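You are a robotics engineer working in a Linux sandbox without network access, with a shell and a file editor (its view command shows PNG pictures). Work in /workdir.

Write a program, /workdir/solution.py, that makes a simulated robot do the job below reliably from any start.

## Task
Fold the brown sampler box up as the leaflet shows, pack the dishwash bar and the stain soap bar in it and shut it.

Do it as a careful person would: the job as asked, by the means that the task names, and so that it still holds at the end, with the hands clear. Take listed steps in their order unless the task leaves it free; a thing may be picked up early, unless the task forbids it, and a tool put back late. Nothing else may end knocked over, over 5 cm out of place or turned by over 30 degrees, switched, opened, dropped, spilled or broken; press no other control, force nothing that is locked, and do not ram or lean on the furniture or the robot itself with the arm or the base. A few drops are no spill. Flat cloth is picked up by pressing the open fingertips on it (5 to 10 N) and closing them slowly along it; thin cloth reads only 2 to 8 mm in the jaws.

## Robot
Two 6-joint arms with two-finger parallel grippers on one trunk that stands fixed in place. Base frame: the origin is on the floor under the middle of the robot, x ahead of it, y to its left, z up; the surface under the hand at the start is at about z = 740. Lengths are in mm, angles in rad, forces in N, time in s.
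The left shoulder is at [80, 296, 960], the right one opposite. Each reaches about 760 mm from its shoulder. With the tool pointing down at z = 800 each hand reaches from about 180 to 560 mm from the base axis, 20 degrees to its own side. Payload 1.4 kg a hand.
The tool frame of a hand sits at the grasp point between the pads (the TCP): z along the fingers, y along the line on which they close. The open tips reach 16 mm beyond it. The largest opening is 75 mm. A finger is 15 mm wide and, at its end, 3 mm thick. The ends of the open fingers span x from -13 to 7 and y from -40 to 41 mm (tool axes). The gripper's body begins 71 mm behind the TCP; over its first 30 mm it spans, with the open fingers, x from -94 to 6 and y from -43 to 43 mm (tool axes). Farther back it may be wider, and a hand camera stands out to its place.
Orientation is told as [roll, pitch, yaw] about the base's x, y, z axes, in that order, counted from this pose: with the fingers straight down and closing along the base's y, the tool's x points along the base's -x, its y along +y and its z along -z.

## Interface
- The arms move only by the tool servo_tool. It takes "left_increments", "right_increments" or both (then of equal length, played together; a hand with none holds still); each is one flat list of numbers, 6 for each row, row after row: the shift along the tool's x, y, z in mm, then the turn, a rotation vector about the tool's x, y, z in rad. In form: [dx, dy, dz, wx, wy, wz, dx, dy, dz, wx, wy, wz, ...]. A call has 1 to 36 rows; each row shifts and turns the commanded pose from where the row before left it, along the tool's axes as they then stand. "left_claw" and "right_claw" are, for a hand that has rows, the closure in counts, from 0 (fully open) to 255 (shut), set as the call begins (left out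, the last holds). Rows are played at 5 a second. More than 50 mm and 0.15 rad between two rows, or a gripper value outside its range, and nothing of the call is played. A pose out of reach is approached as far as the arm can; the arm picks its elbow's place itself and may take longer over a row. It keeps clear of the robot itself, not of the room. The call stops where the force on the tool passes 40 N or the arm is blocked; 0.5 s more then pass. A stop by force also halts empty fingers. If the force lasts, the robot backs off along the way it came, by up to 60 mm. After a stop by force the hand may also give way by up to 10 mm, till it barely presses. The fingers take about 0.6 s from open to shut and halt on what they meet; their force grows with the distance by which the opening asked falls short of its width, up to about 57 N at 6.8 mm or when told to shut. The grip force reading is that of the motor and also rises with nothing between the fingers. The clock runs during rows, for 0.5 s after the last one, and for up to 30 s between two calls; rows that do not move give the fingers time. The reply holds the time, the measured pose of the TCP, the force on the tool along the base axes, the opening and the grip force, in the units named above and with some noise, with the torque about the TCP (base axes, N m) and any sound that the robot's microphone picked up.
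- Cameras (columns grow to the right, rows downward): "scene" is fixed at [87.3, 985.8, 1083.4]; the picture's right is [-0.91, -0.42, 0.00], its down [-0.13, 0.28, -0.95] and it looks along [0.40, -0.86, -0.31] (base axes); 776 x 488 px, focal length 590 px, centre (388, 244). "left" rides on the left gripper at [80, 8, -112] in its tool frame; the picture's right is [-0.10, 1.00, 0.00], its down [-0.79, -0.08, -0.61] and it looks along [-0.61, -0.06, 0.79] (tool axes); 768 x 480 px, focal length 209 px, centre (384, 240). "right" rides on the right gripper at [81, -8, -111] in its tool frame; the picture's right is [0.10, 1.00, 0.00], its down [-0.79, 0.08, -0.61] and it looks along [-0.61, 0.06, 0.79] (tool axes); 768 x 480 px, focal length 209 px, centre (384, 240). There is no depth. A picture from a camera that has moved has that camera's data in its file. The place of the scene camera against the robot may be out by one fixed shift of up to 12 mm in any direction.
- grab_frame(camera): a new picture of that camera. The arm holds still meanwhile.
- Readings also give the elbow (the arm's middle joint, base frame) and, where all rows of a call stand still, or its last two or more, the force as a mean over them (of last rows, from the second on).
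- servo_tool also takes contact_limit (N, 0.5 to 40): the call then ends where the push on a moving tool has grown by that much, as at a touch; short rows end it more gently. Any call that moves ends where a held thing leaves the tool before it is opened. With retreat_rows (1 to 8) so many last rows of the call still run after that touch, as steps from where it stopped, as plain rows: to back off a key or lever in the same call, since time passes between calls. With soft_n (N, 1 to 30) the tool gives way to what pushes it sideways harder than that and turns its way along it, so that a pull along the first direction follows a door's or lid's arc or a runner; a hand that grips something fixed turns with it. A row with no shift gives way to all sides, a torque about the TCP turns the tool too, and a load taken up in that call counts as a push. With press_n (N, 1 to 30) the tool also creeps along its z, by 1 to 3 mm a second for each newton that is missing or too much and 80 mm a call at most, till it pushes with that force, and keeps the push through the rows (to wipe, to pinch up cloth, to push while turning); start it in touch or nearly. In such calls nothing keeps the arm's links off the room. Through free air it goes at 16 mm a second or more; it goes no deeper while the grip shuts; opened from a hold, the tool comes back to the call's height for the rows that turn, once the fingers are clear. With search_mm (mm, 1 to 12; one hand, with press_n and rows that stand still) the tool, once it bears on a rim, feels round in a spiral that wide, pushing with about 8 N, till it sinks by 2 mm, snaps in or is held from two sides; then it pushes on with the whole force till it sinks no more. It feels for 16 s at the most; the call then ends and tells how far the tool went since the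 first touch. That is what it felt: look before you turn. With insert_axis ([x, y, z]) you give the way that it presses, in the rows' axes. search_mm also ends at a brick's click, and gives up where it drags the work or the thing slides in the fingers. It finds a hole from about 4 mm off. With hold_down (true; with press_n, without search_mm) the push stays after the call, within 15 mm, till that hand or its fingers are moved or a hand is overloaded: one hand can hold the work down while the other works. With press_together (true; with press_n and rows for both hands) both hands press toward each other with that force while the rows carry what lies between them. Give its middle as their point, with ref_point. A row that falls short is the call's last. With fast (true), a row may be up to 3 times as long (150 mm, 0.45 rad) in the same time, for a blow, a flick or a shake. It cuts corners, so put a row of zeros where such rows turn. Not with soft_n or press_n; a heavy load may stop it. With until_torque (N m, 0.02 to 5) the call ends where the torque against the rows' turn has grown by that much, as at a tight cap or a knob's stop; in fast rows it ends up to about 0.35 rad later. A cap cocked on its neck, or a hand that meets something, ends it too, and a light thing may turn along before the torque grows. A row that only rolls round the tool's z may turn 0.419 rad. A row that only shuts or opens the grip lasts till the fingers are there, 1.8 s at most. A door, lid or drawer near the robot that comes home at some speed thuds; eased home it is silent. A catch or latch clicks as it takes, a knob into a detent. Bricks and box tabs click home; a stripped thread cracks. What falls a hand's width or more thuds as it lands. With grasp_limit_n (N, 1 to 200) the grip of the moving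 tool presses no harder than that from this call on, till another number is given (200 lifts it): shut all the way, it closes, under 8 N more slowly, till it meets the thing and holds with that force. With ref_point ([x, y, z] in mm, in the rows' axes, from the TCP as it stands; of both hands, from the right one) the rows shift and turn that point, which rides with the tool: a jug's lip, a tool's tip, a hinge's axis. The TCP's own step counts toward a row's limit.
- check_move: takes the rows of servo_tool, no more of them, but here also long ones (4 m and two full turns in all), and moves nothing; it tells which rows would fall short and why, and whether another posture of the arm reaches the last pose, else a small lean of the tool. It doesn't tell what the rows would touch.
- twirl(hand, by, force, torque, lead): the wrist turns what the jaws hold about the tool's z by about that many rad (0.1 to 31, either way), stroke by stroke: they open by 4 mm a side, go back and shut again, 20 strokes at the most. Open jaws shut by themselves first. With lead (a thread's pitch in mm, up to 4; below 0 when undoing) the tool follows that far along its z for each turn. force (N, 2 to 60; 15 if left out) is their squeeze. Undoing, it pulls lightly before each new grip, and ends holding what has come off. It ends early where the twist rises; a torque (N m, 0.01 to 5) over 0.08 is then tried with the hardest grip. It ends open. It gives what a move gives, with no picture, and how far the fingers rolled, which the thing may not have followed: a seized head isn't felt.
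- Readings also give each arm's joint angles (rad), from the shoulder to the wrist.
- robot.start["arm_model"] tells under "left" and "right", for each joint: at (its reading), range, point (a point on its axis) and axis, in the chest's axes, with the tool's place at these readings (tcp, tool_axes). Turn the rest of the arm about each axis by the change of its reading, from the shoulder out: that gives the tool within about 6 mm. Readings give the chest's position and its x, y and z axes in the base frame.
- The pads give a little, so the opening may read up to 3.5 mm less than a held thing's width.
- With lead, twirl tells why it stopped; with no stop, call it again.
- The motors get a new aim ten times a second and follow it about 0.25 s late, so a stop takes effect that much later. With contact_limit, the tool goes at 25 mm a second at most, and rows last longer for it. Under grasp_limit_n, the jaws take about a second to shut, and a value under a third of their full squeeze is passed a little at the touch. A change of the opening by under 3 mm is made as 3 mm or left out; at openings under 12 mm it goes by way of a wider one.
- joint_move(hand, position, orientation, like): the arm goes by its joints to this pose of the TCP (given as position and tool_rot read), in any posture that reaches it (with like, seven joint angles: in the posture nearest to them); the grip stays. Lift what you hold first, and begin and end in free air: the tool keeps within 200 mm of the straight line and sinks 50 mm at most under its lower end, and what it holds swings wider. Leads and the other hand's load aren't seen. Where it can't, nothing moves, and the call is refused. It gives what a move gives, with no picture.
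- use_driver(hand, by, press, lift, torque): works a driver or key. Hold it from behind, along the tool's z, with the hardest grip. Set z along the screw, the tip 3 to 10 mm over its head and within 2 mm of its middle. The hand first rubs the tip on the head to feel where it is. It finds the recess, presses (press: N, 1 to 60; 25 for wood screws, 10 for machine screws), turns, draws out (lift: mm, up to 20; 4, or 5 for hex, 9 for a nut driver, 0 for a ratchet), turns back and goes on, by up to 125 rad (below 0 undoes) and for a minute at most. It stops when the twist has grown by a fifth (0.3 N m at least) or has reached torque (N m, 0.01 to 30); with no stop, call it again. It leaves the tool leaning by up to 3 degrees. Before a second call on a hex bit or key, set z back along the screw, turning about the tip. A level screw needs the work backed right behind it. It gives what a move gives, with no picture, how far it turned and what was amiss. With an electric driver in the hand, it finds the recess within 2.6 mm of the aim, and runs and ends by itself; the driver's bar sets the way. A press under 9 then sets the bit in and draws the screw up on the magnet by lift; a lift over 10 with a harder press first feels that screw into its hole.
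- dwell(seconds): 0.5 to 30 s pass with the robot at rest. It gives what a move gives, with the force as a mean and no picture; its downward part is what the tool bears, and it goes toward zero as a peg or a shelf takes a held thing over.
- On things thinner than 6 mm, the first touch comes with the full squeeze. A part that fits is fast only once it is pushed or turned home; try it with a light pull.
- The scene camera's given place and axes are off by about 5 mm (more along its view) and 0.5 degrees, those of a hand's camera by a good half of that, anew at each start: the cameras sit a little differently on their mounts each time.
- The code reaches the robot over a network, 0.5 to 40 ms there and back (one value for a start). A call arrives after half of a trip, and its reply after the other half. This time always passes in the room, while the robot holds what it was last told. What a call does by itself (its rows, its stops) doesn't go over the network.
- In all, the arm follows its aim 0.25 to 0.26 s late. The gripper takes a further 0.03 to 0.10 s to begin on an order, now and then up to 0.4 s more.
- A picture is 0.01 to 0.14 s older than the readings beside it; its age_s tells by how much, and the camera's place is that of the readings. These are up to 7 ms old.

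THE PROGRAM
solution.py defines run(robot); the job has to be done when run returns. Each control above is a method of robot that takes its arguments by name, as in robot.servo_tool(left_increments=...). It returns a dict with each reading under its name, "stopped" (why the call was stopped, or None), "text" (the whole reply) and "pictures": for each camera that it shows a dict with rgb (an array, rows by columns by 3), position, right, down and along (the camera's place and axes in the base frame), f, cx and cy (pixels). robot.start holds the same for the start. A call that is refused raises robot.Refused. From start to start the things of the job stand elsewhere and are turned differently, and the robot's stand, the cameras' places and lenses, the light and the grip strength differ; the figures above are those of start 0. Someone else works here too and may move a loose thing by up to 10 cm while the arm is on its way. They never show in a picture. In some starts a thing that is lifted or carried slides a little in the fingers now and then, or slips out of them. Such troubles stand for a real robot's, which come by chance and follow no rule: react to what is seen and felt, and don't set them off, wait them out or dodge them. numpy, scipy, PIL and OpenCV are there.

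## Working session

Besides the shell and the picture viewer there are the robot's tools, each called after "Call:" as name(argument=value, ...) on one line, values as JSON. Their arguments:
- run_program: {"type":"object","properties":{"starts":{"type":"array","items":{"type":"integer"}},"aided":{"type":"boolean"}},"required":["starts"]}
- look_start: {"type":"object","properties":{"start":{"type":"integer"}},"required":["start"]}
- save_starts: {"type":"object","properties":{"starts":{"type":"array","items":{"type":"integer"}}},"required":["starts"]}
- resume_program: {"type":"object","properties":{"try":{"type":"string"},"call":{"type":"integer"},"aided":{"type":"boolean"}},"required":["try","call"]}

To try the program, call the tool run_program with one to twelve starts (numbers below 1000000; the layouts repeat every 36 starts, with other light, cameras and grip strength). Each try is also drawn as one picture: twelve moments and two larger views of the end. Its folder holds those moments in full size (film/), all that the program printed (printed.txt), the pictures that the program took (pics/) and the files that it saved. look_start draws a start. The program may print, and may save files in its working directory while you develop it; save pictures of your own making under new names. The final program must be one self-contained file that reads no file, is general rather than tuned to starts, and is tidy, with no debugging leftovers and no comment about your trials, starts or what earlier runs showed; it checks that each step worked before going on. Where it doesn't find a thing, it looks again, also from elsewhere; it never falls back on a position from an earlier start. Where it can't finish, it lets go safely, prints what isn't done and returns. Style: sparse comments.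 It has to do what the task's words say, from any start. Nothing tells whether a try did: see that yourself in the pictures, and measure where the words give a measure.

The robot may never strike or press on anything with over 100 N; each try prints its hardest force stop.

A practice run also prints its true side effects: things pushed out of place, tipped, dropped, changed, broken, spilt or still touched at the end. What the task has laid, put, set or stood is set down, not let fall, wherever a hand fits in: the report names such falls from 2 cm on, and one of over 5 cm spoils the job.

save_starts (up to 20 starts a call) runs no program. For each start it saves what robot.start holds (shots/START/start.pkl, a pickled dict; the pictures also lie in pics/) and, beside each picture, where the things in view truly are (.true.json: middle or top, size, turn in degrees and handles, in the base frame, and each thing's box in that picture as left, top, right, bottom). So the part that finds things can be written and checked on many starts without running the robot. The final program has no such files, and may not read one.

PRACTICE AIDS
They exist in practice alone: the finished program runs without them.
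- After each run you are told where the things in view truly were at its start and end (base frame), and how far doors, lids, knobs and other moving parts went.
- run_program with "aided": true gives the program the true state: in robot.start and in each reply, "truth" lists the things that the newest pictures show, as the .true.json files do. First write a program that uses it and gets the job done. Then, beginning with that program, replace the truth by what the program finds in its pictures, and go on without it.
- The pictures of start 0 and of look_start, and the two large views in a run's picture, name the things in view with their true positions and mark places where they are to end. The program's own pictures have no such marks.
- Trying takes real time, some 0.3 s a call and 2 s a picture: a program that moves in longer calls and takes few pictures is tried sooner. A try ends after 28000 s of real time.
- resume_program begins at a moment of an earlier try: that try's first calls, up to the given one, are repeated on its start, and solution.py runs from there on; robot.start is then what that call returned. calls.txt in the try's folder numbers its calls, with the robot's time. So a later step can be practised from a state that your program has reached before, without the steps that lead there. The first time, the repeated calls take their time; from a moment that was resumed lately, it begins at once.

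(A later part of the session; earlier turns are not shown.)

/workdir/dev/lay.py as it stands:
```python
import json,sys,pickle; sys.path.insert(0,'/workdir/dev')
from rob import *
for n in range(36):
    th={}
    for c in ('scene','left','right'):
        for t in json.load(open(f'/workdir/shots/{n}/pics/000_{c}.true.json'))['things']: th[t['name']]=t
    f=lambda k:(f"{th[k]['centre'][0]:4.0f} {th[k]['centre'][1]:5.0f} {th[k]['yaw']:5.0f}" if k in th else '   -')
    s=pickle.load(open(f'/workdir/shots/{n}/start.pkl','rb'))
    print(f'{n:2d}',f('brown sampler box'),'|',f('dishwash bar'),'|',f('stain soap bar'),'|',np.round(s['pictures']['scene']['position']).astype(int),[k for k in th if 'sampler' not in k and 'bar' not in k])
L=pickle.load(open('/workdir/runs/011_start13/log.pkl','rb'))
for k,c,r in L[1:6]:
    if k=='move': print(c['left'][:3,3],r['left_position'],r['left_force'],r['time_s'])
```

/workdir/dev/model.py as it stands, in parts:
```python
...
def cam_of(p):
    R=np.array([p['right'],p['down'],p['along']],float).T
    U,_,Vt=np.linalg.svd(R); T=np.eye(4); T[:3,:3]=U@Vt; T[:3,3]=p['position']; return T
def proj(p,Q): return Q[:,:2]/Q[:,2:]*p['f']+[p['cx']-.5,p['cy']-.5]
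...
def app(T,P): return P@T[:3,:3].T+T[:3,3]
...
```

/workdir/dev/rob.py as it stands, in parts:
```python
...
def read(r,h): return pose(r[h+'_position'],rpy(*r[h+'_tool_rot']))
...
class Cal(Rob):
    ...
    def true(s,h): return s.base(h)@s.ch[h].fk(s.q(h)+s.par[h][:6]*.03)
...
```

View /workdir/start0/pics/000_scene.png

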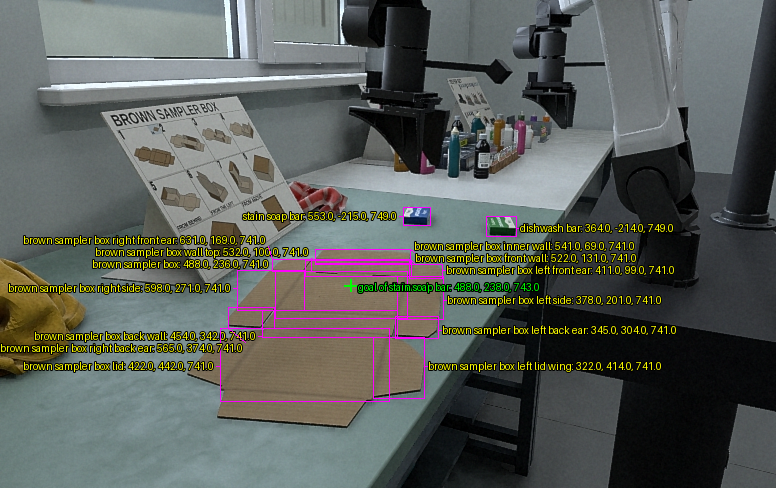

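View /workdir/dev/leaf.png

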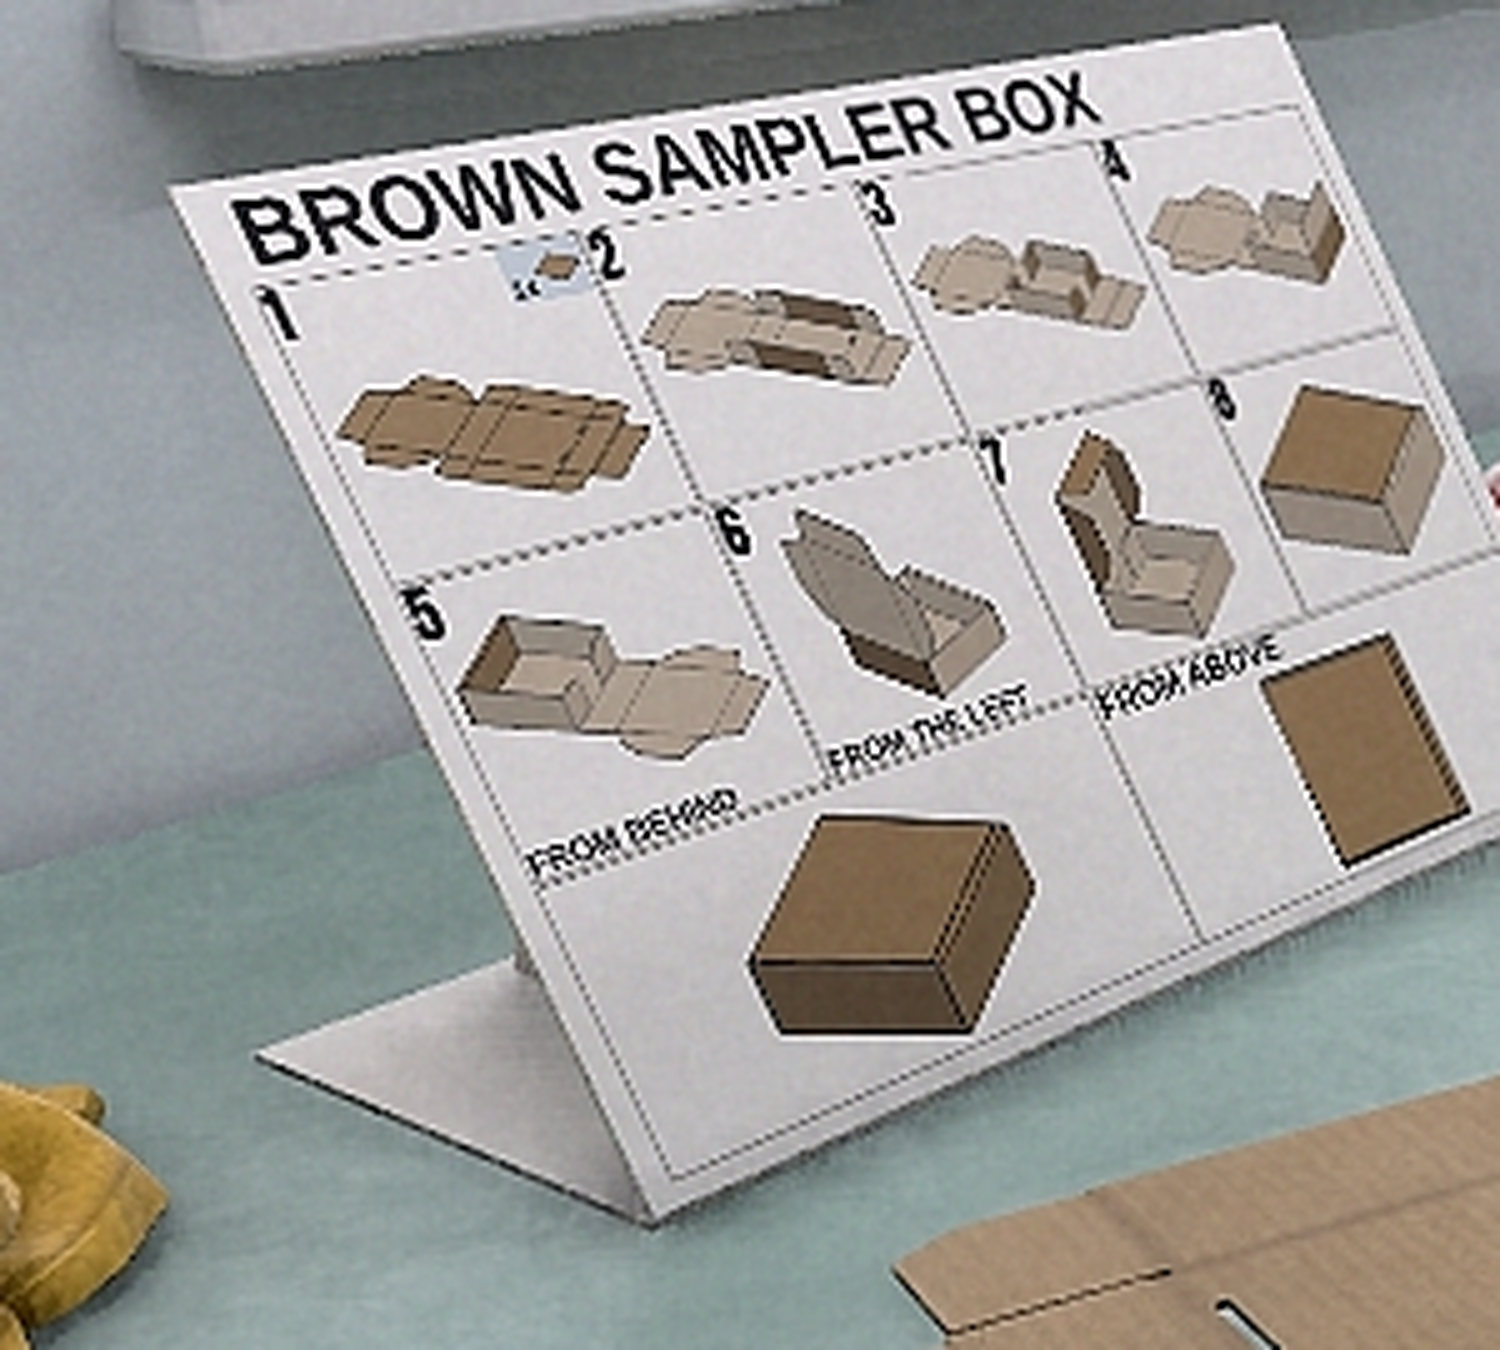

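```bash
cd /workdir; ls runs/019_start13 runs/019_start13/*/ | head -50; cat runs/019_start13/out.txt; cat runs/018_start13/out.txt; python dev/lay.py
```

```text
runs/019_start13:
calls.txt
film
film.png
log.pkl
out.txt
pics
printed.txt
solution.py

runs/019_start13/film/:
00_0s.png
01_10s.png
02_23s.png
03_39s.png
04_50s.png
05_69s.png
06_81s.png
07_101s.png
08_118s.png
09_186s.png
10_209s.png
11_214s.png

runs/019_start13/pics/:
000_left.json
000_left.png
000_right.json
000_right.png
000_scene.json
000_scene.png
010_scene.json
010_scene.png
099_scene.json
099_scene.png
116_scene.json
116_scene.png
right side  | r-2 a0 w67 g10 f20,-3 in-10 | r30 a21 w59 g0 f20,0 in-11 set 12.8 [ 2. -1.]
right side  | r-2 a13 w69 g10 f18,-3 in-12 | r31 a45 w54 g2 f15,2 in-3 set 22.3 [-5. -1.]
left side  | r-2 a0 w67 g9 f21,0 in-7 | r29 a13 w31 g0 f13,5 in-1 set 13.4 [-2. -1.]
left side  | r-2 a13 w66 g8 f14,-1 in-8 | r31 a45 w54 g10 f15,-0 in0 set 18.9 [12.  3.]
MARK sides pinched 85.0
hold     r t92 tip [ -6.2 -49.5   0.2] F [  8.8   5.9 -16.6] [ 1 -3 24] w0.0 g46 [389.0, 115.0, 741.0] 5.0 t0 risi=22 lesi=19 
touch    l t97 tip [97.2 40.3  8.9] F [ 2.5 -2.4  2.6] [12  1 -2] w75.0 g0 [389.0, 115.0, 741.0] 5.0 t0 risi=23 lesi=19 
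push50   l t98 tip [83.3 40.1 29.5] F [ 2.5 -2.   6.9] [15  0 -7] w74.6 g0 [389.0, 115.0, 741.0] 6.0 t0 risi=48 lesi=19 
push85   l t99 tip [88.  46.6 45.1] F [-7.1 -9.6  7.3] [22  9 -5] w73.4 g0 [383.0, 116.0, 741.0] 8.0 t0 risi=22 lesi=19 
push125  l t100 tip [85.  50.4 49.6] F [-15.1 -17.9  -4.9] [28 22 13] w72.2 g0 [383.0, 116.0, 741.0] 8.0 t0 risi=22 lesi=19 
STOP stopped in row 3 (left hand): the force on the tool passed its limit at 40 N (the rea
last     l t102 tip [97.4 51.7 55. ] F [ 0.  -0.3 -0.8] [-1  7  5] w74.5 g0 [383.0, 116.0, 741.0] 8.0 t0 risi=22 lesi=19 
off      l t115 tip [66.1 34.9 83.5] F [-28.1  10.5   5.4] [ 0  0 -3] w72.0 g0 [382.0, 116.0, 741.0] 8.0 t0 risi=22 lesi=19 
touch    l t120 tip [-103.    32.5   22.2] F [ 37.3  -3.  -40.2] [-2  0 -4] w75.0 g0 [384.0, 117.0, 741.0] 7.0 t0 lesi=21 risi=22 
push50   l t121 tip [-94.7  28.   48.1] F [ 27.7  -1.5 -28.6] [-1 -1 -3] w75.0 g0 [393.0, 119.0, 741.0] 3.0 t0 lesi=22 risi=22 
push85   l t122 tip [-50.5  28.3  57.8] F [ 27.9  -4.8 -10.4] [-4  1  1] w75.0 g0 [393.0, 119.0, 741.0] 3.0 t0 lesi=22 risi=22 
push125  l t124 tip [-24.4  31.8  43.9] F [17.6 -0.7 -8.1] [-8  3  8] w74.6 g0 [393.0, 118.0, 741.0] 3.0 t0 lesi=22 risi=22 
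last     l t125 tip [-20.4  27.3  35.6] F [ 26.6  -4.8 -18. ] [-12   7  24] w74.3 g0 [394.0, 117.0, 741.0] 3.0 t0 lesi=22 risi=22 
dwelt    l t186 tip [-17.5  27.6  36.3] F [ 20.2  -2.6 -17.2] [-8  6 23] w74.5 g0 [394.0, 114.0, 741.0] 3.0 t0 lesi=22 risi=22 
off      l t187 tip [-88.6  32.3  93. ] F [-0.8  7.9 -1.3] [ 1  0 -3] w75.0 g0 [394.0, 114.0, 741.0] 3.0 t0 lesi=22 risi=22 
MARK sides up 187.4
ear40    l t193 tip [ 98.3 126.9  18.6] F [-9.9  4.3  8. ] [ 8  2 -2] w75.0 g0 [394.0, 114.0, 741.0] 3.0 t0 ribaea=2 lesi=22 risi=22 
ear100   l t194 tip [97.2 91.1 19.9] F [-3.8  1.8  8.4] [11  3 -2] w75.0 g0 [391.0, 114.0, 741.0] 4.0 t0 ribaea=2 risi=29 lesi=22 
ear140   l t196 tip [97.  81.  20.1] F [28.2 -6.   5.2] [-4  7  3] w75.0 g0 [393.0, 112.0, 741.0] 1.0 t0 ribaea=3 risi=27 lesi=22 
squeeze  l t198 tip [118.8  80.   28.3] F [ 6.8 -8.7  1.8] [ 9 13  8] w15.8 g24 [387.0, 109.0, 741.0] 0.0 t0 ribaea=4 risi=39 lesi=22 
off      l t200 tip [104.6  95.2  77.7] F [-41.    9.9   4.3] [ 1  0 -3] w75.0 g0 [378.0, 113.0, 741.0] 7.0 t0 ribaea=1 risi=23 lesi=22 
SHORT ["left hand out of reach, approached as far as the arm can: row 9 (row 9: the arm would meet the robot's body; short by 5.0 mm and 0.0 rad)"]
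SHORT ["left hand out of reach, approached as far as the arm can: row 1 (row 1: the arm would meet the robot's body; short by 34.0 mm and 0.035 rad)"]
ear40    l t204 tip [-111.9  131.1   26. ] F [  4.6 -10.1 -10. ] [0 1 1] w75.0 g0 [378.0, 114.0, 741.0] 7.0 t0 risi=23 lesi=22 ribaea=1 
ear100   l t206 tip [-87.2  88.   25.6] F [  3.1 -10.6  -3.6] [-4  1  1] w75.0 g0 [378.0, 114.0, 741.0] 7.0 t0 lesi=22 risi=23 ribaea=1 
ear140   l t208 tip [-100.3   61.7   25.2] F [ 1.7 -5.  -1.9] [ 4 -1 -2] w75.0 g0 [378.0, 114.0, 741.0] 7.0 t0 lesi=22 risi=23 ribaea=1 
squeeze  l t209 tip [-82.7  45.2  26.8] F [ 5.3 -6.2 -4.7] [-4  2  2] w11.8 g0 [378.0, 114.0, 741.0] 7.0 t0 lesi=22 risi=23 ribaea=1 
off      l t211 tip [-79.7 104.1  85.2] F [22.5 -2.1  5.4] [-1 -1 -3] w74.8 g0 [378.0, 114.0, 741.0] 7.0 t0 risi=23 lesi=22 ribaea=1 
MARK back ears 214.1
right lid wing 20 9 6  | r-3 a1 w66 g17 f20,6 in-20 | r4 a10 w64 g9 f23,6 in-19 | r12 a20 w60 g8 f19,7 in-16 | r19 a8 w43 g0 f16,2 in-12 | r25 a8 w21 g0 f10,5 in-12 | r30 a8 w0 g46 f9,3 in-13 set 7.9 [-9. -1.]
left lid wing 20 13 9  | r-3 a1 w56 g2 f9,3 in-9 | r-4 a0 w39 g0 f1,3 in4 | r1 a0 w24 g0 f2,3 in-3 | r8 a0 w11 g0 f17,1 in0 | r16 a0 w0 g13 f22,-2 in2 | r23 a0 w0 g13 f28,-5 in2 set 0.3 [17. -4.]
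lid flap 20 6 9  | r-2 a0 w70 g6 f23,4 in-21 | r2 a6 w66 g9 f11,7 in-16 | r10 a16 w62 g9 f19,7 in-14 | r18 a26 w62 g4 f19,6 in-15 | r25 a35 w58 g6 f19,5 in-12 | r34 a43 w54 g5 f17,6 in-10 set 18.0 [ -4. -18.]
right side 20 12 7  | r-3 a0 w68 g8 f23,9 in-17 | r3 a8 w65 g14 f24,7 in-14 | r10 a16 w65 g12 f25,5 in-15 | r18 a25 w64 g8 f26,5 in-16 | r27 a30 w54 g11 f18,7 in-5 | r35 a38 w54 g10 f19,7 in-6 set 13.4 [-12.   1.]
left side 20 12 7  | r-2 a0 w69 g12 f21,7 in-11 | r2 a4 w58 g7 f12,4 in1 | r31 a33 w55 g8 f23,2 in1 set 10.0 [14. -1.]
MARK sides pinched 94.9
hold     r t101 tip [ -4.8 -55.4   1.3] F [ 11.9   8.9 -17.4] [-3 -2 24] w0.0 g41 [389.0, 105.0, 741.0] 0.0 t0 risi=13 lesi=10 
touch    l t107 tip [101.7  44.8   4.5] F [-17.5   2.2   3.1] [9 1 1] w75.0 g2 [389.0, 105.0, 741.0] 0.0 t0 risi=15 lesi=10 riliwi=8 
push45   l t108 tip [90.9 45.9 26.3] F [-3.8 -2.3  5.2] [14  1 -1] w75.0 g2 [389.0, 105.0, 741.0] 0.0 t0 risi=39 lesi=10 riliwi=8 
push75   l t110 tip [53.9 46.5 39.1] F [ 6.2 -3.5  4.7] [6 0 2] w74.9 g2 [389.0, 105.0, 741.0] 0.0 t0 risi=82 lesi=10 riliwi=8 
push105  l t111 tip [16.1 47.4 37.8] F [-11.3   1.5   4.1] [10 -1 -1] w75.0 g2 [388.0, 106.0, 741.0] 1.0 t0 risi=135 ribaea=-1 rifrea=-1 lesi=10 riliwi=8 
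push135  l t112 tip [10.6 47.6 30.3] F [-0.9 -3.6 -4.4] [9 1 9] w75.0 g2 [388.0, 106.0, 741.0] 1.0 t0 risi=142 ribaea=-12 rifrea=-12 lesi=10 riliwi=8 
push160  l t114 tip [ 6.8 49.1 18.9] F [  4.4  -6.6 -16.9] [ 3  2 24] w74.6 g0 [388.0, 106.0, 741.0] 1.0 t0 risi=149 ribaea=-34 rifrea=-34 lesi=10 riliwi=8 
last     l t114 tip [ 4.  48.7 11.5] F [-21.4   4.8 -14.2] [-1  3 24] w74.4 g0 [388.0, 106.0, 741.0] 1.0 t0 ribaea=-76 risi=161 rifrea=-77 lesi=10 riliwi=8 
off      l t116 tip [72.7 39.6 86.8] F [-26.3  10.5   2.8] [ 1  0 -2] w74.6 g0 [388.0, 106.0, 741.0] 1.0 t0 risi=84 ribaea=-36 rifrea=-36 lesi=10 riliwi=8 
touch    l t121 tip [-104.4   40.9    9.4] F [ 9.9 -2.5 -4.9] [-11   1   1] w75.0 g2 [389.0, 106.0, 741.0] 0.0 t0 lesi=10 risi=84 rifrea=-36 ribaea=-36 
push45   l t122 tip [-96.   42.7  30. ] F [ 5.7 -0.4  4.3] [-8  1 -4] w75.0 g2 [393.0, 106.0, 741.0] -1.0 t0 lesi=31 risi=84 rifrea=-36 ribaea=-36 
push75   l t124 tip [-40.   34.3  52.3] F [-1.3 -0.3 -0.6] [-6  2  1] w74.6 g0 [398.0, 105.0, 741.0] -3.0 t0 lesi=13 risi=84 rifrea=-36 ribaea=-36 
push105  l t125 tip [-5.7 36.  54.5] F [ 4.2 -0.8  1.2] [-6  2  0] w74.6 g0 [398.0, 105.0, 741.0] -3.0 t0 risi=84 rifrea=-36 lesi=13 ribaea=-36 
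push135  l t126 tip [ 9.9 42.2 40.8] F [11.6 -5.3 -1. ] [-6  1  1] w74.6 g0 [398.0, 105.0, 741.0] -3.0 t0 risi=84 rifrea=-36 ribaea=-36 lesi=13 riliwi=8 
push160  l t128 tip [ 5.6 47.7 18.5] F [ 5.3 -3.6 -2. ] [-6  1  2] w74.6 g0 [398.0, 105.0, 741.0] -3.0 t0 risi=84 rifrea=-36 ribaea=-36 lesi=13 riliwi=8 
last     l t129 tip [-0.8 43.1 13. ] F [-2.7 -2.8 -6.9] [-4  7 13] w74.5 g0 [398.0, 105.0, 741.0] -3.0 t0 risi=84 rifrea=-36 ribaea=-36 lesi=13 
dwelt    l t149 tip [-1.2 42.3 13.1] F [-2.7 -2.7 -6.9] [ 0  6 12] w74.5 g0 [398.0, 105.0, 741.0] -3.0 t0 risi=84 rifrea=-36 ribaea=-36 lesi=13 
off      l t151 tip [-71.   39.9  87.6] F [-3.1 -3.1 11.6] [ 0 -1 -3] w74.6 g0 [398.0, 105.0, 741.0] -3.0 t0 risi=84 lesi=13 rifrea=-36 ribaea=-36 
hold     r t151 tip [ -8.5 -55.6   0.4] F [  5.5   4.1 -14.7] [ 1 -2 21] w0.0 g41 [398.0, 105.0, 741.0] -3.0 t0 risi=84 lesi=13 rifrea=-36 ribaea=-36 
MARK sides up 152.5
 0  488   236    18 |  364  -214   -69 |  553  -215   106 | [  87  986 1083] []
 1  378   344     0 |  299  -233    21 |  479  -234  -166 | [ 179 1070 1273] []
 2  500   200   -23 |  493  -235   -10 |  634  -219   -55 | [  -1 1190 1396] []
 3  387   181    22 |  340  -275    78 |  466  -262   -20 | [  50  974 1047] []
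 4  494   226   140 |  358  -318  -124 |  499  -303   -93 | [ 519  855 1231] []
 5  489   118    41 |  348  -279  -180 |  540  -249   -45 | [ 514  927 1154] []
 6  468   211    -5 |  466  -197   -20 |  594  -228     8 | [-107  742 1315] []
 7  450   190   152 |  332  -189    -8 |  467  -188   -38 | [  -4 -873 1128] ['trial disinfectant bottle']
 8  465   196    10 |  355  -190   -93 |  505  -212   140 | [ 188  996 1171] []
 9  438    55    17 |  372  -289   108 |  485  -244   111 | [ 360 -948 1099] ['yellow t-shirt']
10  476   279   160 |  471  -206     6 |  620  -205    43 | [  26  825 1153] []
11  380   252  -178 |  330  -207   118 |  508  -198    39 | [ -34  835 1055] []
12  475   403   -12 |  358  -131   162 |  535  -122   120 | [ 249 1188 1093] []
13  452    91     4 |  325  -253   169 |  450  -267   138 | [  14  798 1122] []
14  479   -24   -20 |  386  -325    80 |  534  -369   174 | [ -136 -1048  1190] []
15  358   248   -20 |  321  -289   -87 |  417  -263     0 | [   1 1308 1293] ['box leaflet']
16  466    60    34 |  423  -315   -37 |  607  -315  -131 | [  98 -795 1101] []
17  405   -54     7 |  375  -379   129 |  530  -364   -17 | [ 264 -985 1105] []
18  456   145    -9 |  365  -337    43 |  510  -321    82 | [   31 -1296  1241] ['trial disinfectant bottle']
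19  527   232  -170 |  466  -248    38 |  618  -279   -18 | [ 398 1276 1334] []
20  457   128    41 |  356  -187  -161 |  497  -214   -48 | [ 166  912 1151] []
21  416   132     6 |  389  -262   141 |  535  -272    47 | [ -50  818 1086] []
22  478   284  -171 |  455  -285  -163 |  597  -274     5 | [ 102 1180 1392] []
23  390   134   -35 |  352  -268    16 |  469  -246    31 | [ 332  890 1239] []
24  461   190  -173 |  347  -257   -45 |  503  -266   109 | [ 362 -851 1066] []
25  410   338  -168 |  290  -161   107 |  415  -163  -130 | [ 411 -757 1114] []
26  472   278   -28 |  397  -185   -65 |  546  -237    43 | [ -98 1320 1127] ['trial disinfectant bottle']
27  398   155   -14 |  328  -309   -22 |  515  -315   112 | [ -255 -1550  1276] []
28  392   160   -26 |  308  -327   -80 |  451  -291    14 | [  54 -892 1055] []
29  403   181    10 |  337  -229   128 |  487  -201   -88 | [ 245  972 1141] ['trial disinfectant bottle']
30  446    84     7 |  375  -151   -36 |  582  -185     8 | [ 290  912 1094] ['trial disinfectant bottle']
31  473   203  -162 |  459  -229   -90 |  578  -282   -36 | [ 187 1213 1127] []
32  496   232    24 |  426  -181    43 |  617  -221  -100 | [ -40  891 1151] []
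33  332   156   180 |  245  -287    18 |  465  -335   164 | [ -14 1122 1157] []
34  373   263   -13 |  302  -188   135 |  472  -210    64 | [ 135  977 1296] ['trial disinfectant bottle']
35  483   277  -151 |  362  -193   -86 |  608  -176   162 | [-175  674 1213] []
[447.  163.3 766.1] [445.1, 165.9, 768.3] [-0.7, 0.2, 2.2] 3.0
[446.9 163.2 752. ] [446.1, 165.1, 758.5] [-2.1, 1.7, 11.8] 4.1
[371.6 221.2 752.2] [396.9, 210.4, 757.4] [5.9, -7.1, 17.2] 6.2
[372.  221.9 836.7] [375.9, 218.5, 832.1] [0.7, 0.6, -2.1] 7.3
```

```bash
cd /workdir; cat dev/geo.py dev/grip.py; python - <<'E'
import pickle,numpy as np
s=pickle.load(open('shots/13/start.pkl','rb'))
import pprint
pprint.pprint(s['arm_model'],width=200,compact=True)
print([k for k in s])
print(s['text'][:1500])
E
python -c "
import os
os.environ['MUJOCO_GL']='osmesa'
import mujoco
m=mujoco.MjModel.from_xml_string('<mujoco/>')
r=mujoco.Renderer(m)
print('ok')" 2>&1 | tail -1;  MUJOCO_GL=egl python -c "
import mujoco
m=mujoco.MjModel.from_xml_string('<mujoco/>')
r=mujoco.Renderer(m)
print('ok')" 2>&1 | tail -1; pip list 2>/dev/null | head -40
```

```text
import json,numpy as np,collections
acc=collections.defaultdict(list)
for s in range(36):
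    th={}
    for c in ('scene','left','right'):
        for t in json.load(open(f'shots/{s}/pics/000_{c}.true.json'))['things']: th[t['name']]=t
    b=th['brown sampler box']; c=np.array(b['centre'][:2])
    if 'brown sampler box lid' in th:
        d=np.array(th['brown sampler box lid']['centre'][:2])-c
    elif 'brown sampler box inner wall' in th: d=c-np.array(th['brown sampler box inner wall']['centre'][:2])
    else: continue
    v=d/np.linalg.norm(d); u=np.array([v[1],-v[0]]); M=np.array([u,v])
    for n,t in th.items():
        if n.startswith('brown') and 'pivot' in t:
            acc[n].append(np.r_[M@(np.array(t['centre'][:2])-c),M@(np.array(t['pivot'][:2])-c),M@np.array(t['axis'][:2]),M@(np.array(t['handles'][0][:2])-c) if 'handles' in t else [0,0]])
        elif 'inside' in n: acc[n].append(M@(np.array(t['top'][:2])-c))
for n,a in acc.items(): print(n[18:].ljust(18),len(a),np.mean(a,0).round(1))
import sys; sys.path.insert(0,'dev')
from rob import *
out=[]
for s,h in ((9,'right'),(5,'left'),(7,'right'),(3,'left')):
    d=pickle.load(open(f'shots/{s}/start.pkl','rb')); p=d['pictures']['scene']; M=read(d,h); T=np.linalg.inv(cam_of(p))@M
    print(s,np.linalg.inv(T)[:3,3])
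    Z,X=np.meshgrid(np.arange(-230,40,.4),np.arange(-130,130,.4),indexing='ij')
    xy=proj(p,app(T,np.c_[X.ravel(),0*X.ravel(),Z.ravel()])).reshape(X.shape+(2,))
    im=(255*(samp(p['rgb'],xy)/255.)**.55).astype('u1')
    for x in range(-120,130,20):
        for z in range(-220,40,20): cv2.circle(im,(int((x+130)/.4),int((z+230)/.4)),4 if x==z==0 else 1,(255,0,0),-1)
    out.append(im)
cv2.imwrite('dev/v.png',np.vstack([np.hstack(out[:2]),np.hstack(out[2:])])[...,::-1])
{'left': {'at': [-0.40858, 0.09687, 0.0, 1.66871, 1.38021, 1.57813, -0.39741],
          'axis': [[0.0, 0.0, -1.0], [-0.3973, 0.9177, 0.0], [0.0, 0.0, 0.0], [-0.3973, 0.9177, 0.0], [-0.3973, 0.9177, 0.0], [0.9177, 0.3973, -0.0041], [0.0067, -0.005, 1.0]],
          'point': [[60.0, 300.0, -40.9], [78.4, 307.9, 0.0], [78.4, 307.9, 0.0], [101.8, 318.1, 262.8], [333.0, 418.2, 274.2], [369.0, 433.8, 200.1], [332.5, 418.2, 164.9]],
          'range': [[-2.58309, 3.01942], [-1.53589, 2.05949], [0.0, 0.0], [0.03491, 3.05433], [-1.53589, 1.53589], [0.03491, 3.10669], [-2.05949, 2.05949]],
          'slides': [False, False, False, False, False, False, False],
          'tcp': [287.6, 418.4, 34.2],
          'tool_axes': [[-0.9999, -0.0111, 0.0066], [-0.011, 0.9999, 0.0051], [-0.0067, 0.005, -1.0]]},
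 'right': {'at': [0.26285, 0.20944, 0.0, 1.69698, 1.2254, 1.57533, 0.25534],
           'axis': [[0.0, 0.0, 1.0], [-0.2599, 0.9656, 0.0], [0.0, 0.0, 0.0], [-0.2599, 0.9656, 0.0], [-0.2599, 0.9656, 0.0], [-0.9656, -0.2599, -0.0098], [0.0107, -0.0019, -0.9999]],
           'point': [[60.0, -300.0, -40.9], [79.3, -294.8, 0.0], [79.3, -294.8, 0.0], [132.3, -280.5, 258.2], [374.8, -215.3, 234.2], [413.6, -204.8, 160.6], [375.8, -215.2, 124.9]],
           'range': [[-2.58309, 3.01942], [-1.53589, 2.05949], [0.0, 0.0], [0.03491, 3.05433], [-1.53589, 1.53589], [0.03491, 3.10669], [-2.05949, 2.05949]],
           'slides': [False, False, False, False, False, False, False],
           'tcp': [333.3, -215.7, -6.5],
           'tool_axes': [[-0.9999, -0.0076, -0.0107], [-0.0076, 1.0, -0.0019], [0.0107, -0.0019, -0.9999]]}}
['stopped', 'text', 'time_s', 'left_position', 'left_tool_rot', 'left_force', 'left_torque', 'left_gripper_width', 'left_grip_force', 'left_joint angles', 'left_elbow', 'right_position', 'right_tool_rot', 'right_force', 'right_torque', 'right_gripper_width', 'right_grip_force', 'right_joint angles', 'right_elbow', 'chest position', 'chest axes', 'pictures', 'arm_model']
time_s: 0.0
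left_position: [287.4, 418.4, 994.2]
left_tool_rot: [0.005, 0.007, 0.012]
left_force: [0.7, 1.0, 0.2]
left_torque: [-0.01, 0.05, -0.02]
left_gripper_width: 75.0
left_grip_force: 0.0
left_joint angles: [-0.408, 0.096, 0.0, 1.669, 1.381, 1.578, -0.398]
left_elbow: [102.0, 318.0, 1223.1]
right_position: [333.3, -215.6, 953.4]
right_tool_rot: [-0.002, -0.011, 0.009]
right_force: [-0.1, -1.1, 0.5]
right_torque: [-0.02, -0.04, -0.01]
right_gripper_width: 75.0
right_grip_force: 0.0
right_joint angles: [0.264, 0.209, 0.0, 1.696, 1.225, 1.576, 0.255]
right_elbow: [132.0, -280.2, 1218.1]
chest position: [0.0, 0.0, 960.0]
chest axes: [[1.0, 0.0004, 0.0], [-0.0004, 1.0, 0.0], [0.0, 0.0, 1.0]]
AttributeError: 'NoneType' object has no attribute 'glGetError'
AttributeError: 'NoneType' object has no attribute 'eglQueryString'
```

View /workdir/runs/019_start13/film.png

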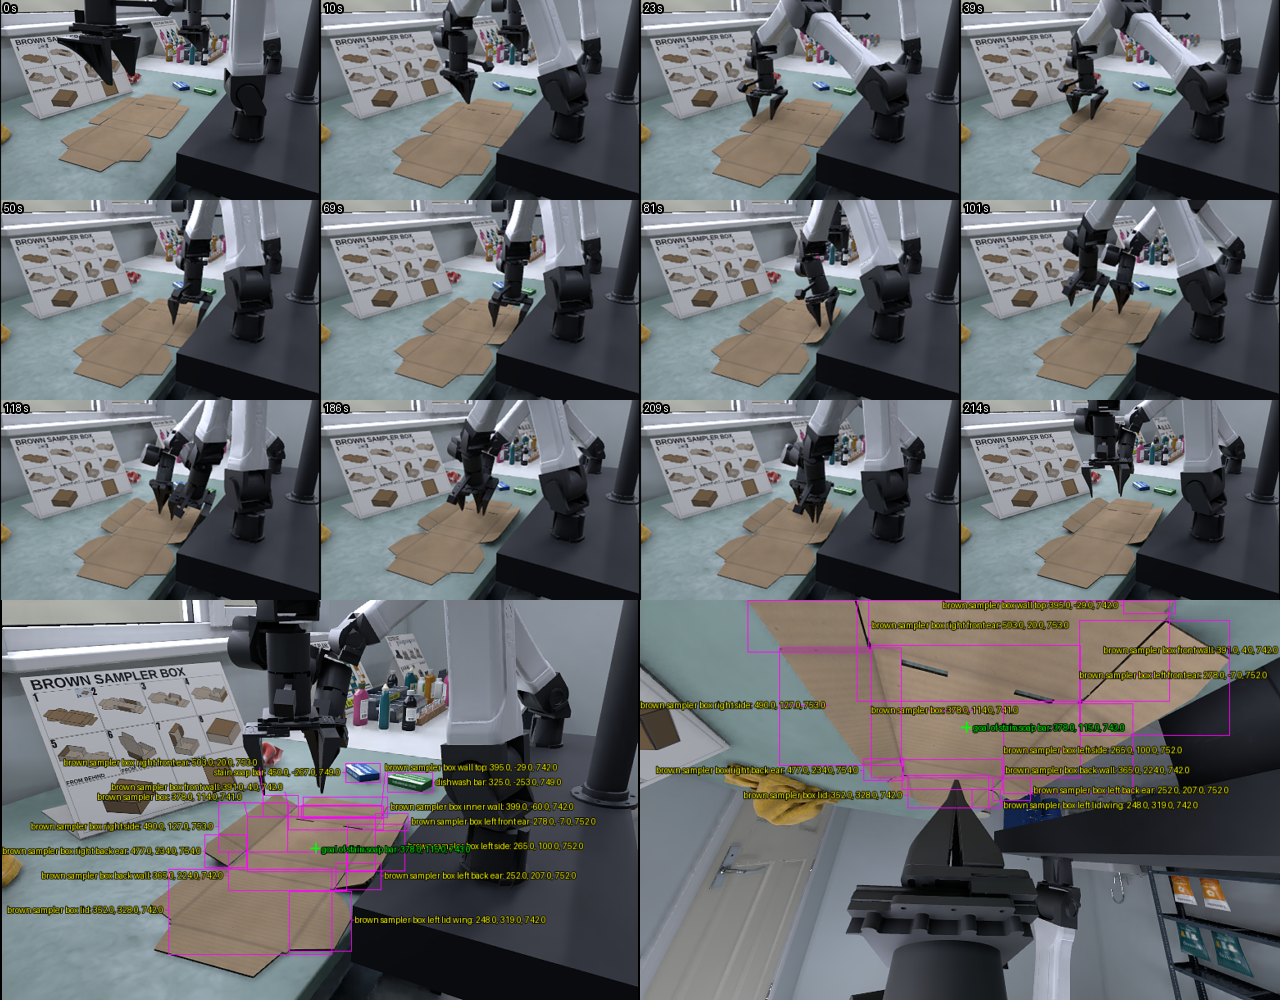

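```bash
cd /workdir; cat > dev/grip2.py <<'E'
import sys; sys.path.insert(0,'dev')
from rob import *
rows_=[]
for s in range(36):
    d=pickle.load(open(f'shots/{s}/start.pkl','rb')); p=d['pictures']['scene']
    for h in H:
        T=np.linalg.inv(cam_of(p))@read(d,h); e=np.linalg.inv(T)[:3,3]; a=proj(p,app(T,np.array([[0,0,0],[0,0,-200.]])))
        if (a>10).all() and (a<[766,478]).all() and np.linalg.norm(e)<750: print(s,h,e.round(),a.round().tolist())
E
python dev/grip2.py; python dev/grip.py
```

```text
7 right [ 346. -378. -171.] [[541.0, 299.0], [555.0, 32.0]]
9 [-134.2 -455.4  -82.6]
5 [-234.4  495.5 -201.4]
7 [ 346.1 -377.9 -171.1]
3 [220.5 537.7 -89.9]
```

View /workdir/dev/v.png

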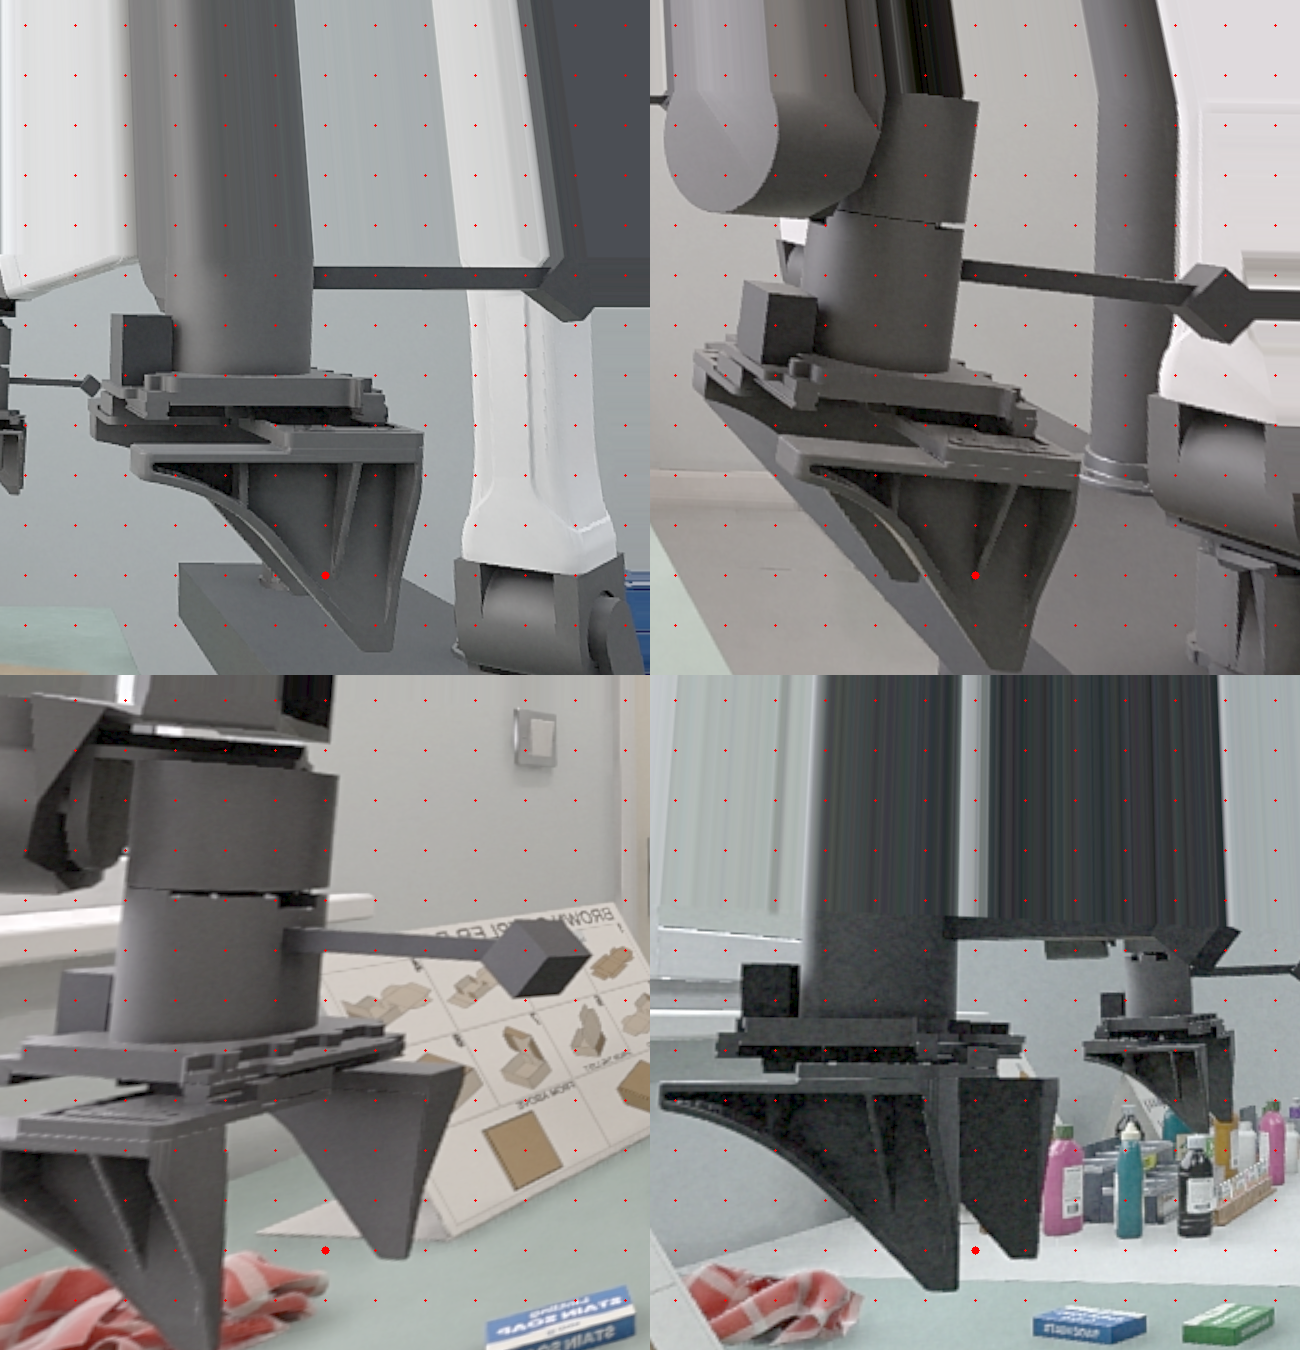

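```bash
cd /workdir; python - <<'E'
import json,pickle
for t in json.load(open('shots/1/pics/000_scene.true.json'))['things']:
    t.pop('box',None); print(json.dumps(t)[:330])
L=pickle.load(open('runs/018_start13/log.pkl','rb'))
print(L[-1][2]['text'][:1200]); print([k for k in L[-1][2]])
E
cat runs/018_start13/printed.txt | cut -c1-600; tail -5 runs/018_start13/calls.txt
```

```text
{"name": "brown sampler box", "centre": [378.0, 344.0, 741.0], "size": [173.0, 163.0, 3.0], "yaw": 0.0, "tilt": 0, "foot_top_z": [740.0, 743.0]}
{"name": "dishwash bar", "centre": [299.0, -233.0, 749.0], "size": [88.0, 52.0, 18.0], "yaw": 21.0, "tilt": 0, "foot_top_z": [740.0, 758.0]}
{"name": "brown sampler box inside", "top": [378.0, 346.0, 743.0], "size": [146.0, 126.0], "yaw": 0.0}
{"name": "stain soap bar", "centre": [479.0, -234.0, 749.0], "size": [88.0, 52.0, 18.0], "yaw": -166.0, "tilt": 0, "foot_top_z": [740.0, 758.0]}
{"name": "brown sampler box left front ear", "centre": [263.0, 236.0, 741.0], "handles": [[274.0, 214.0, 741.0]], "moves": "turns", "axis": [-1.0, 0.0, 0.0], "pivot": [262.0, 266.0, 741.0], "now": -0.0, "shut_open": [90.0, 0.0]}
{"name": "brown sampler box front wall", "centre": [378.0, 234.0, 741.0], "moves": "turns", "axis": [-1.0, 0.0, 0.0], "pivot": [378.0, 263.0, 741.0], "now": -0.0, "shut_open": [90.0, 0.0]}
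{"name": "brown sampler box wall top", "centre": [378.0, 201.0, 741.0], "moves": "turns", "axis": [-1.0, 0.0, 0.0], "pivot": [378.0, 205.0, 741.0], "now": -0.0, "shut_open": [90.0, 0.0]}
{"name": "brown sampler box left side", "centre": [262.0, 344.0, 741.0], "moves": "turns", "axis": [0.0, 1.0, 0.0], "pivot": [291.0, 344.0, 741.0], "now": -0.0, "shut_open": [90.0, 0.0]}
{"name": "brown sampler box inner wall", "centre": [378.0, 169.0, 741.0], "handles": [[378.0, 149.0, 741.0]], "moves": "turns", "axis": [-1.0, 0.0, 0.0], "pivot": [378.0, 198.0, 741.0], "now": 0.0, "shut_open": [90.0, 0.0]}
{"name": "brown sampler box right front ear", "centre": [494.0, 237.0, 741.0], "handles": [[489.0, 215.0, 741.0]], "moves": "turns", "axis": [-1.0, 0.0, 0.0], "pivot": [494.0, 267.0, 741.0], "now": -0.0, "shut_open": [90.0, 0.0]}
{"name": "brown sampler box left back ear", "centre": [262.0, 452.0, 741.0], "handles": [[273.0, 474.0, 741.0]], "moves": "turns", "axis": [1.0, 0.0, 0.0], "pivot": [261.0, 422.0, 741.0], "now": 0.0, "shut_open": [90.0, 0.0]}
{"name": "brown sampler box right side", "centre": [493.0, 345.0, 741.0], "moves": "turns", "axis": [0.0, -1.0, 0.0], "pivot": [464.0, 345.0, 741.0], "now": -0.0, "shut_open": [90.0, 0.0]}
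{"name": "brown sampler box back wall", "centre": [377.0, 455.0, 741.0], "moves": "turns", "axis": [1.0, 0.0, 0.0], "pivot": [377.0, 426.0, 741.0], "now": -0.0, "shut_open": [90.0, 0.0]}
{"name": "brown sampler box right back ear", "centre": [493.0, 452.0, 741.0], "handles": [[489.0, 475.0, 741.0]], "moves": "turns", "axis": [1.0, 0.0, 0.0], "pivot": [494.0, 423.0, 741.0], "now": 0.0, "shut_open": [90.0, 0.0]}
{"name": "brown sampler box left lid wing", "centre": [273.0, 564.0, 741.0], "handles": [[253.0, 578.0, 741.0]], "moves": "turns", "axis": [0.0, 1.0, 0.0], "pivot": [295.0, 560.0, 741.0], "now": 0.0, "shut_open": [90.0, 0.0]}
{"name": "brown sampler box lid", "centre": [377.0, 561.0, 741.0], "moves": "turns", "axis": [1.0, 0.0, 0.0], "pivot": [377.0, 484.0, 741.0], "now": 0.0, "shut_open": [90.0, 0.0]}
taken
['stopped', 'text', 'taken', 'truth', 'pictures']
102 128.8 s servo_tool
103 149.3 s dwell
104 151.2 s servo_tool
105 152.5 s servo_tool
106 152.5 s grab_frame
```

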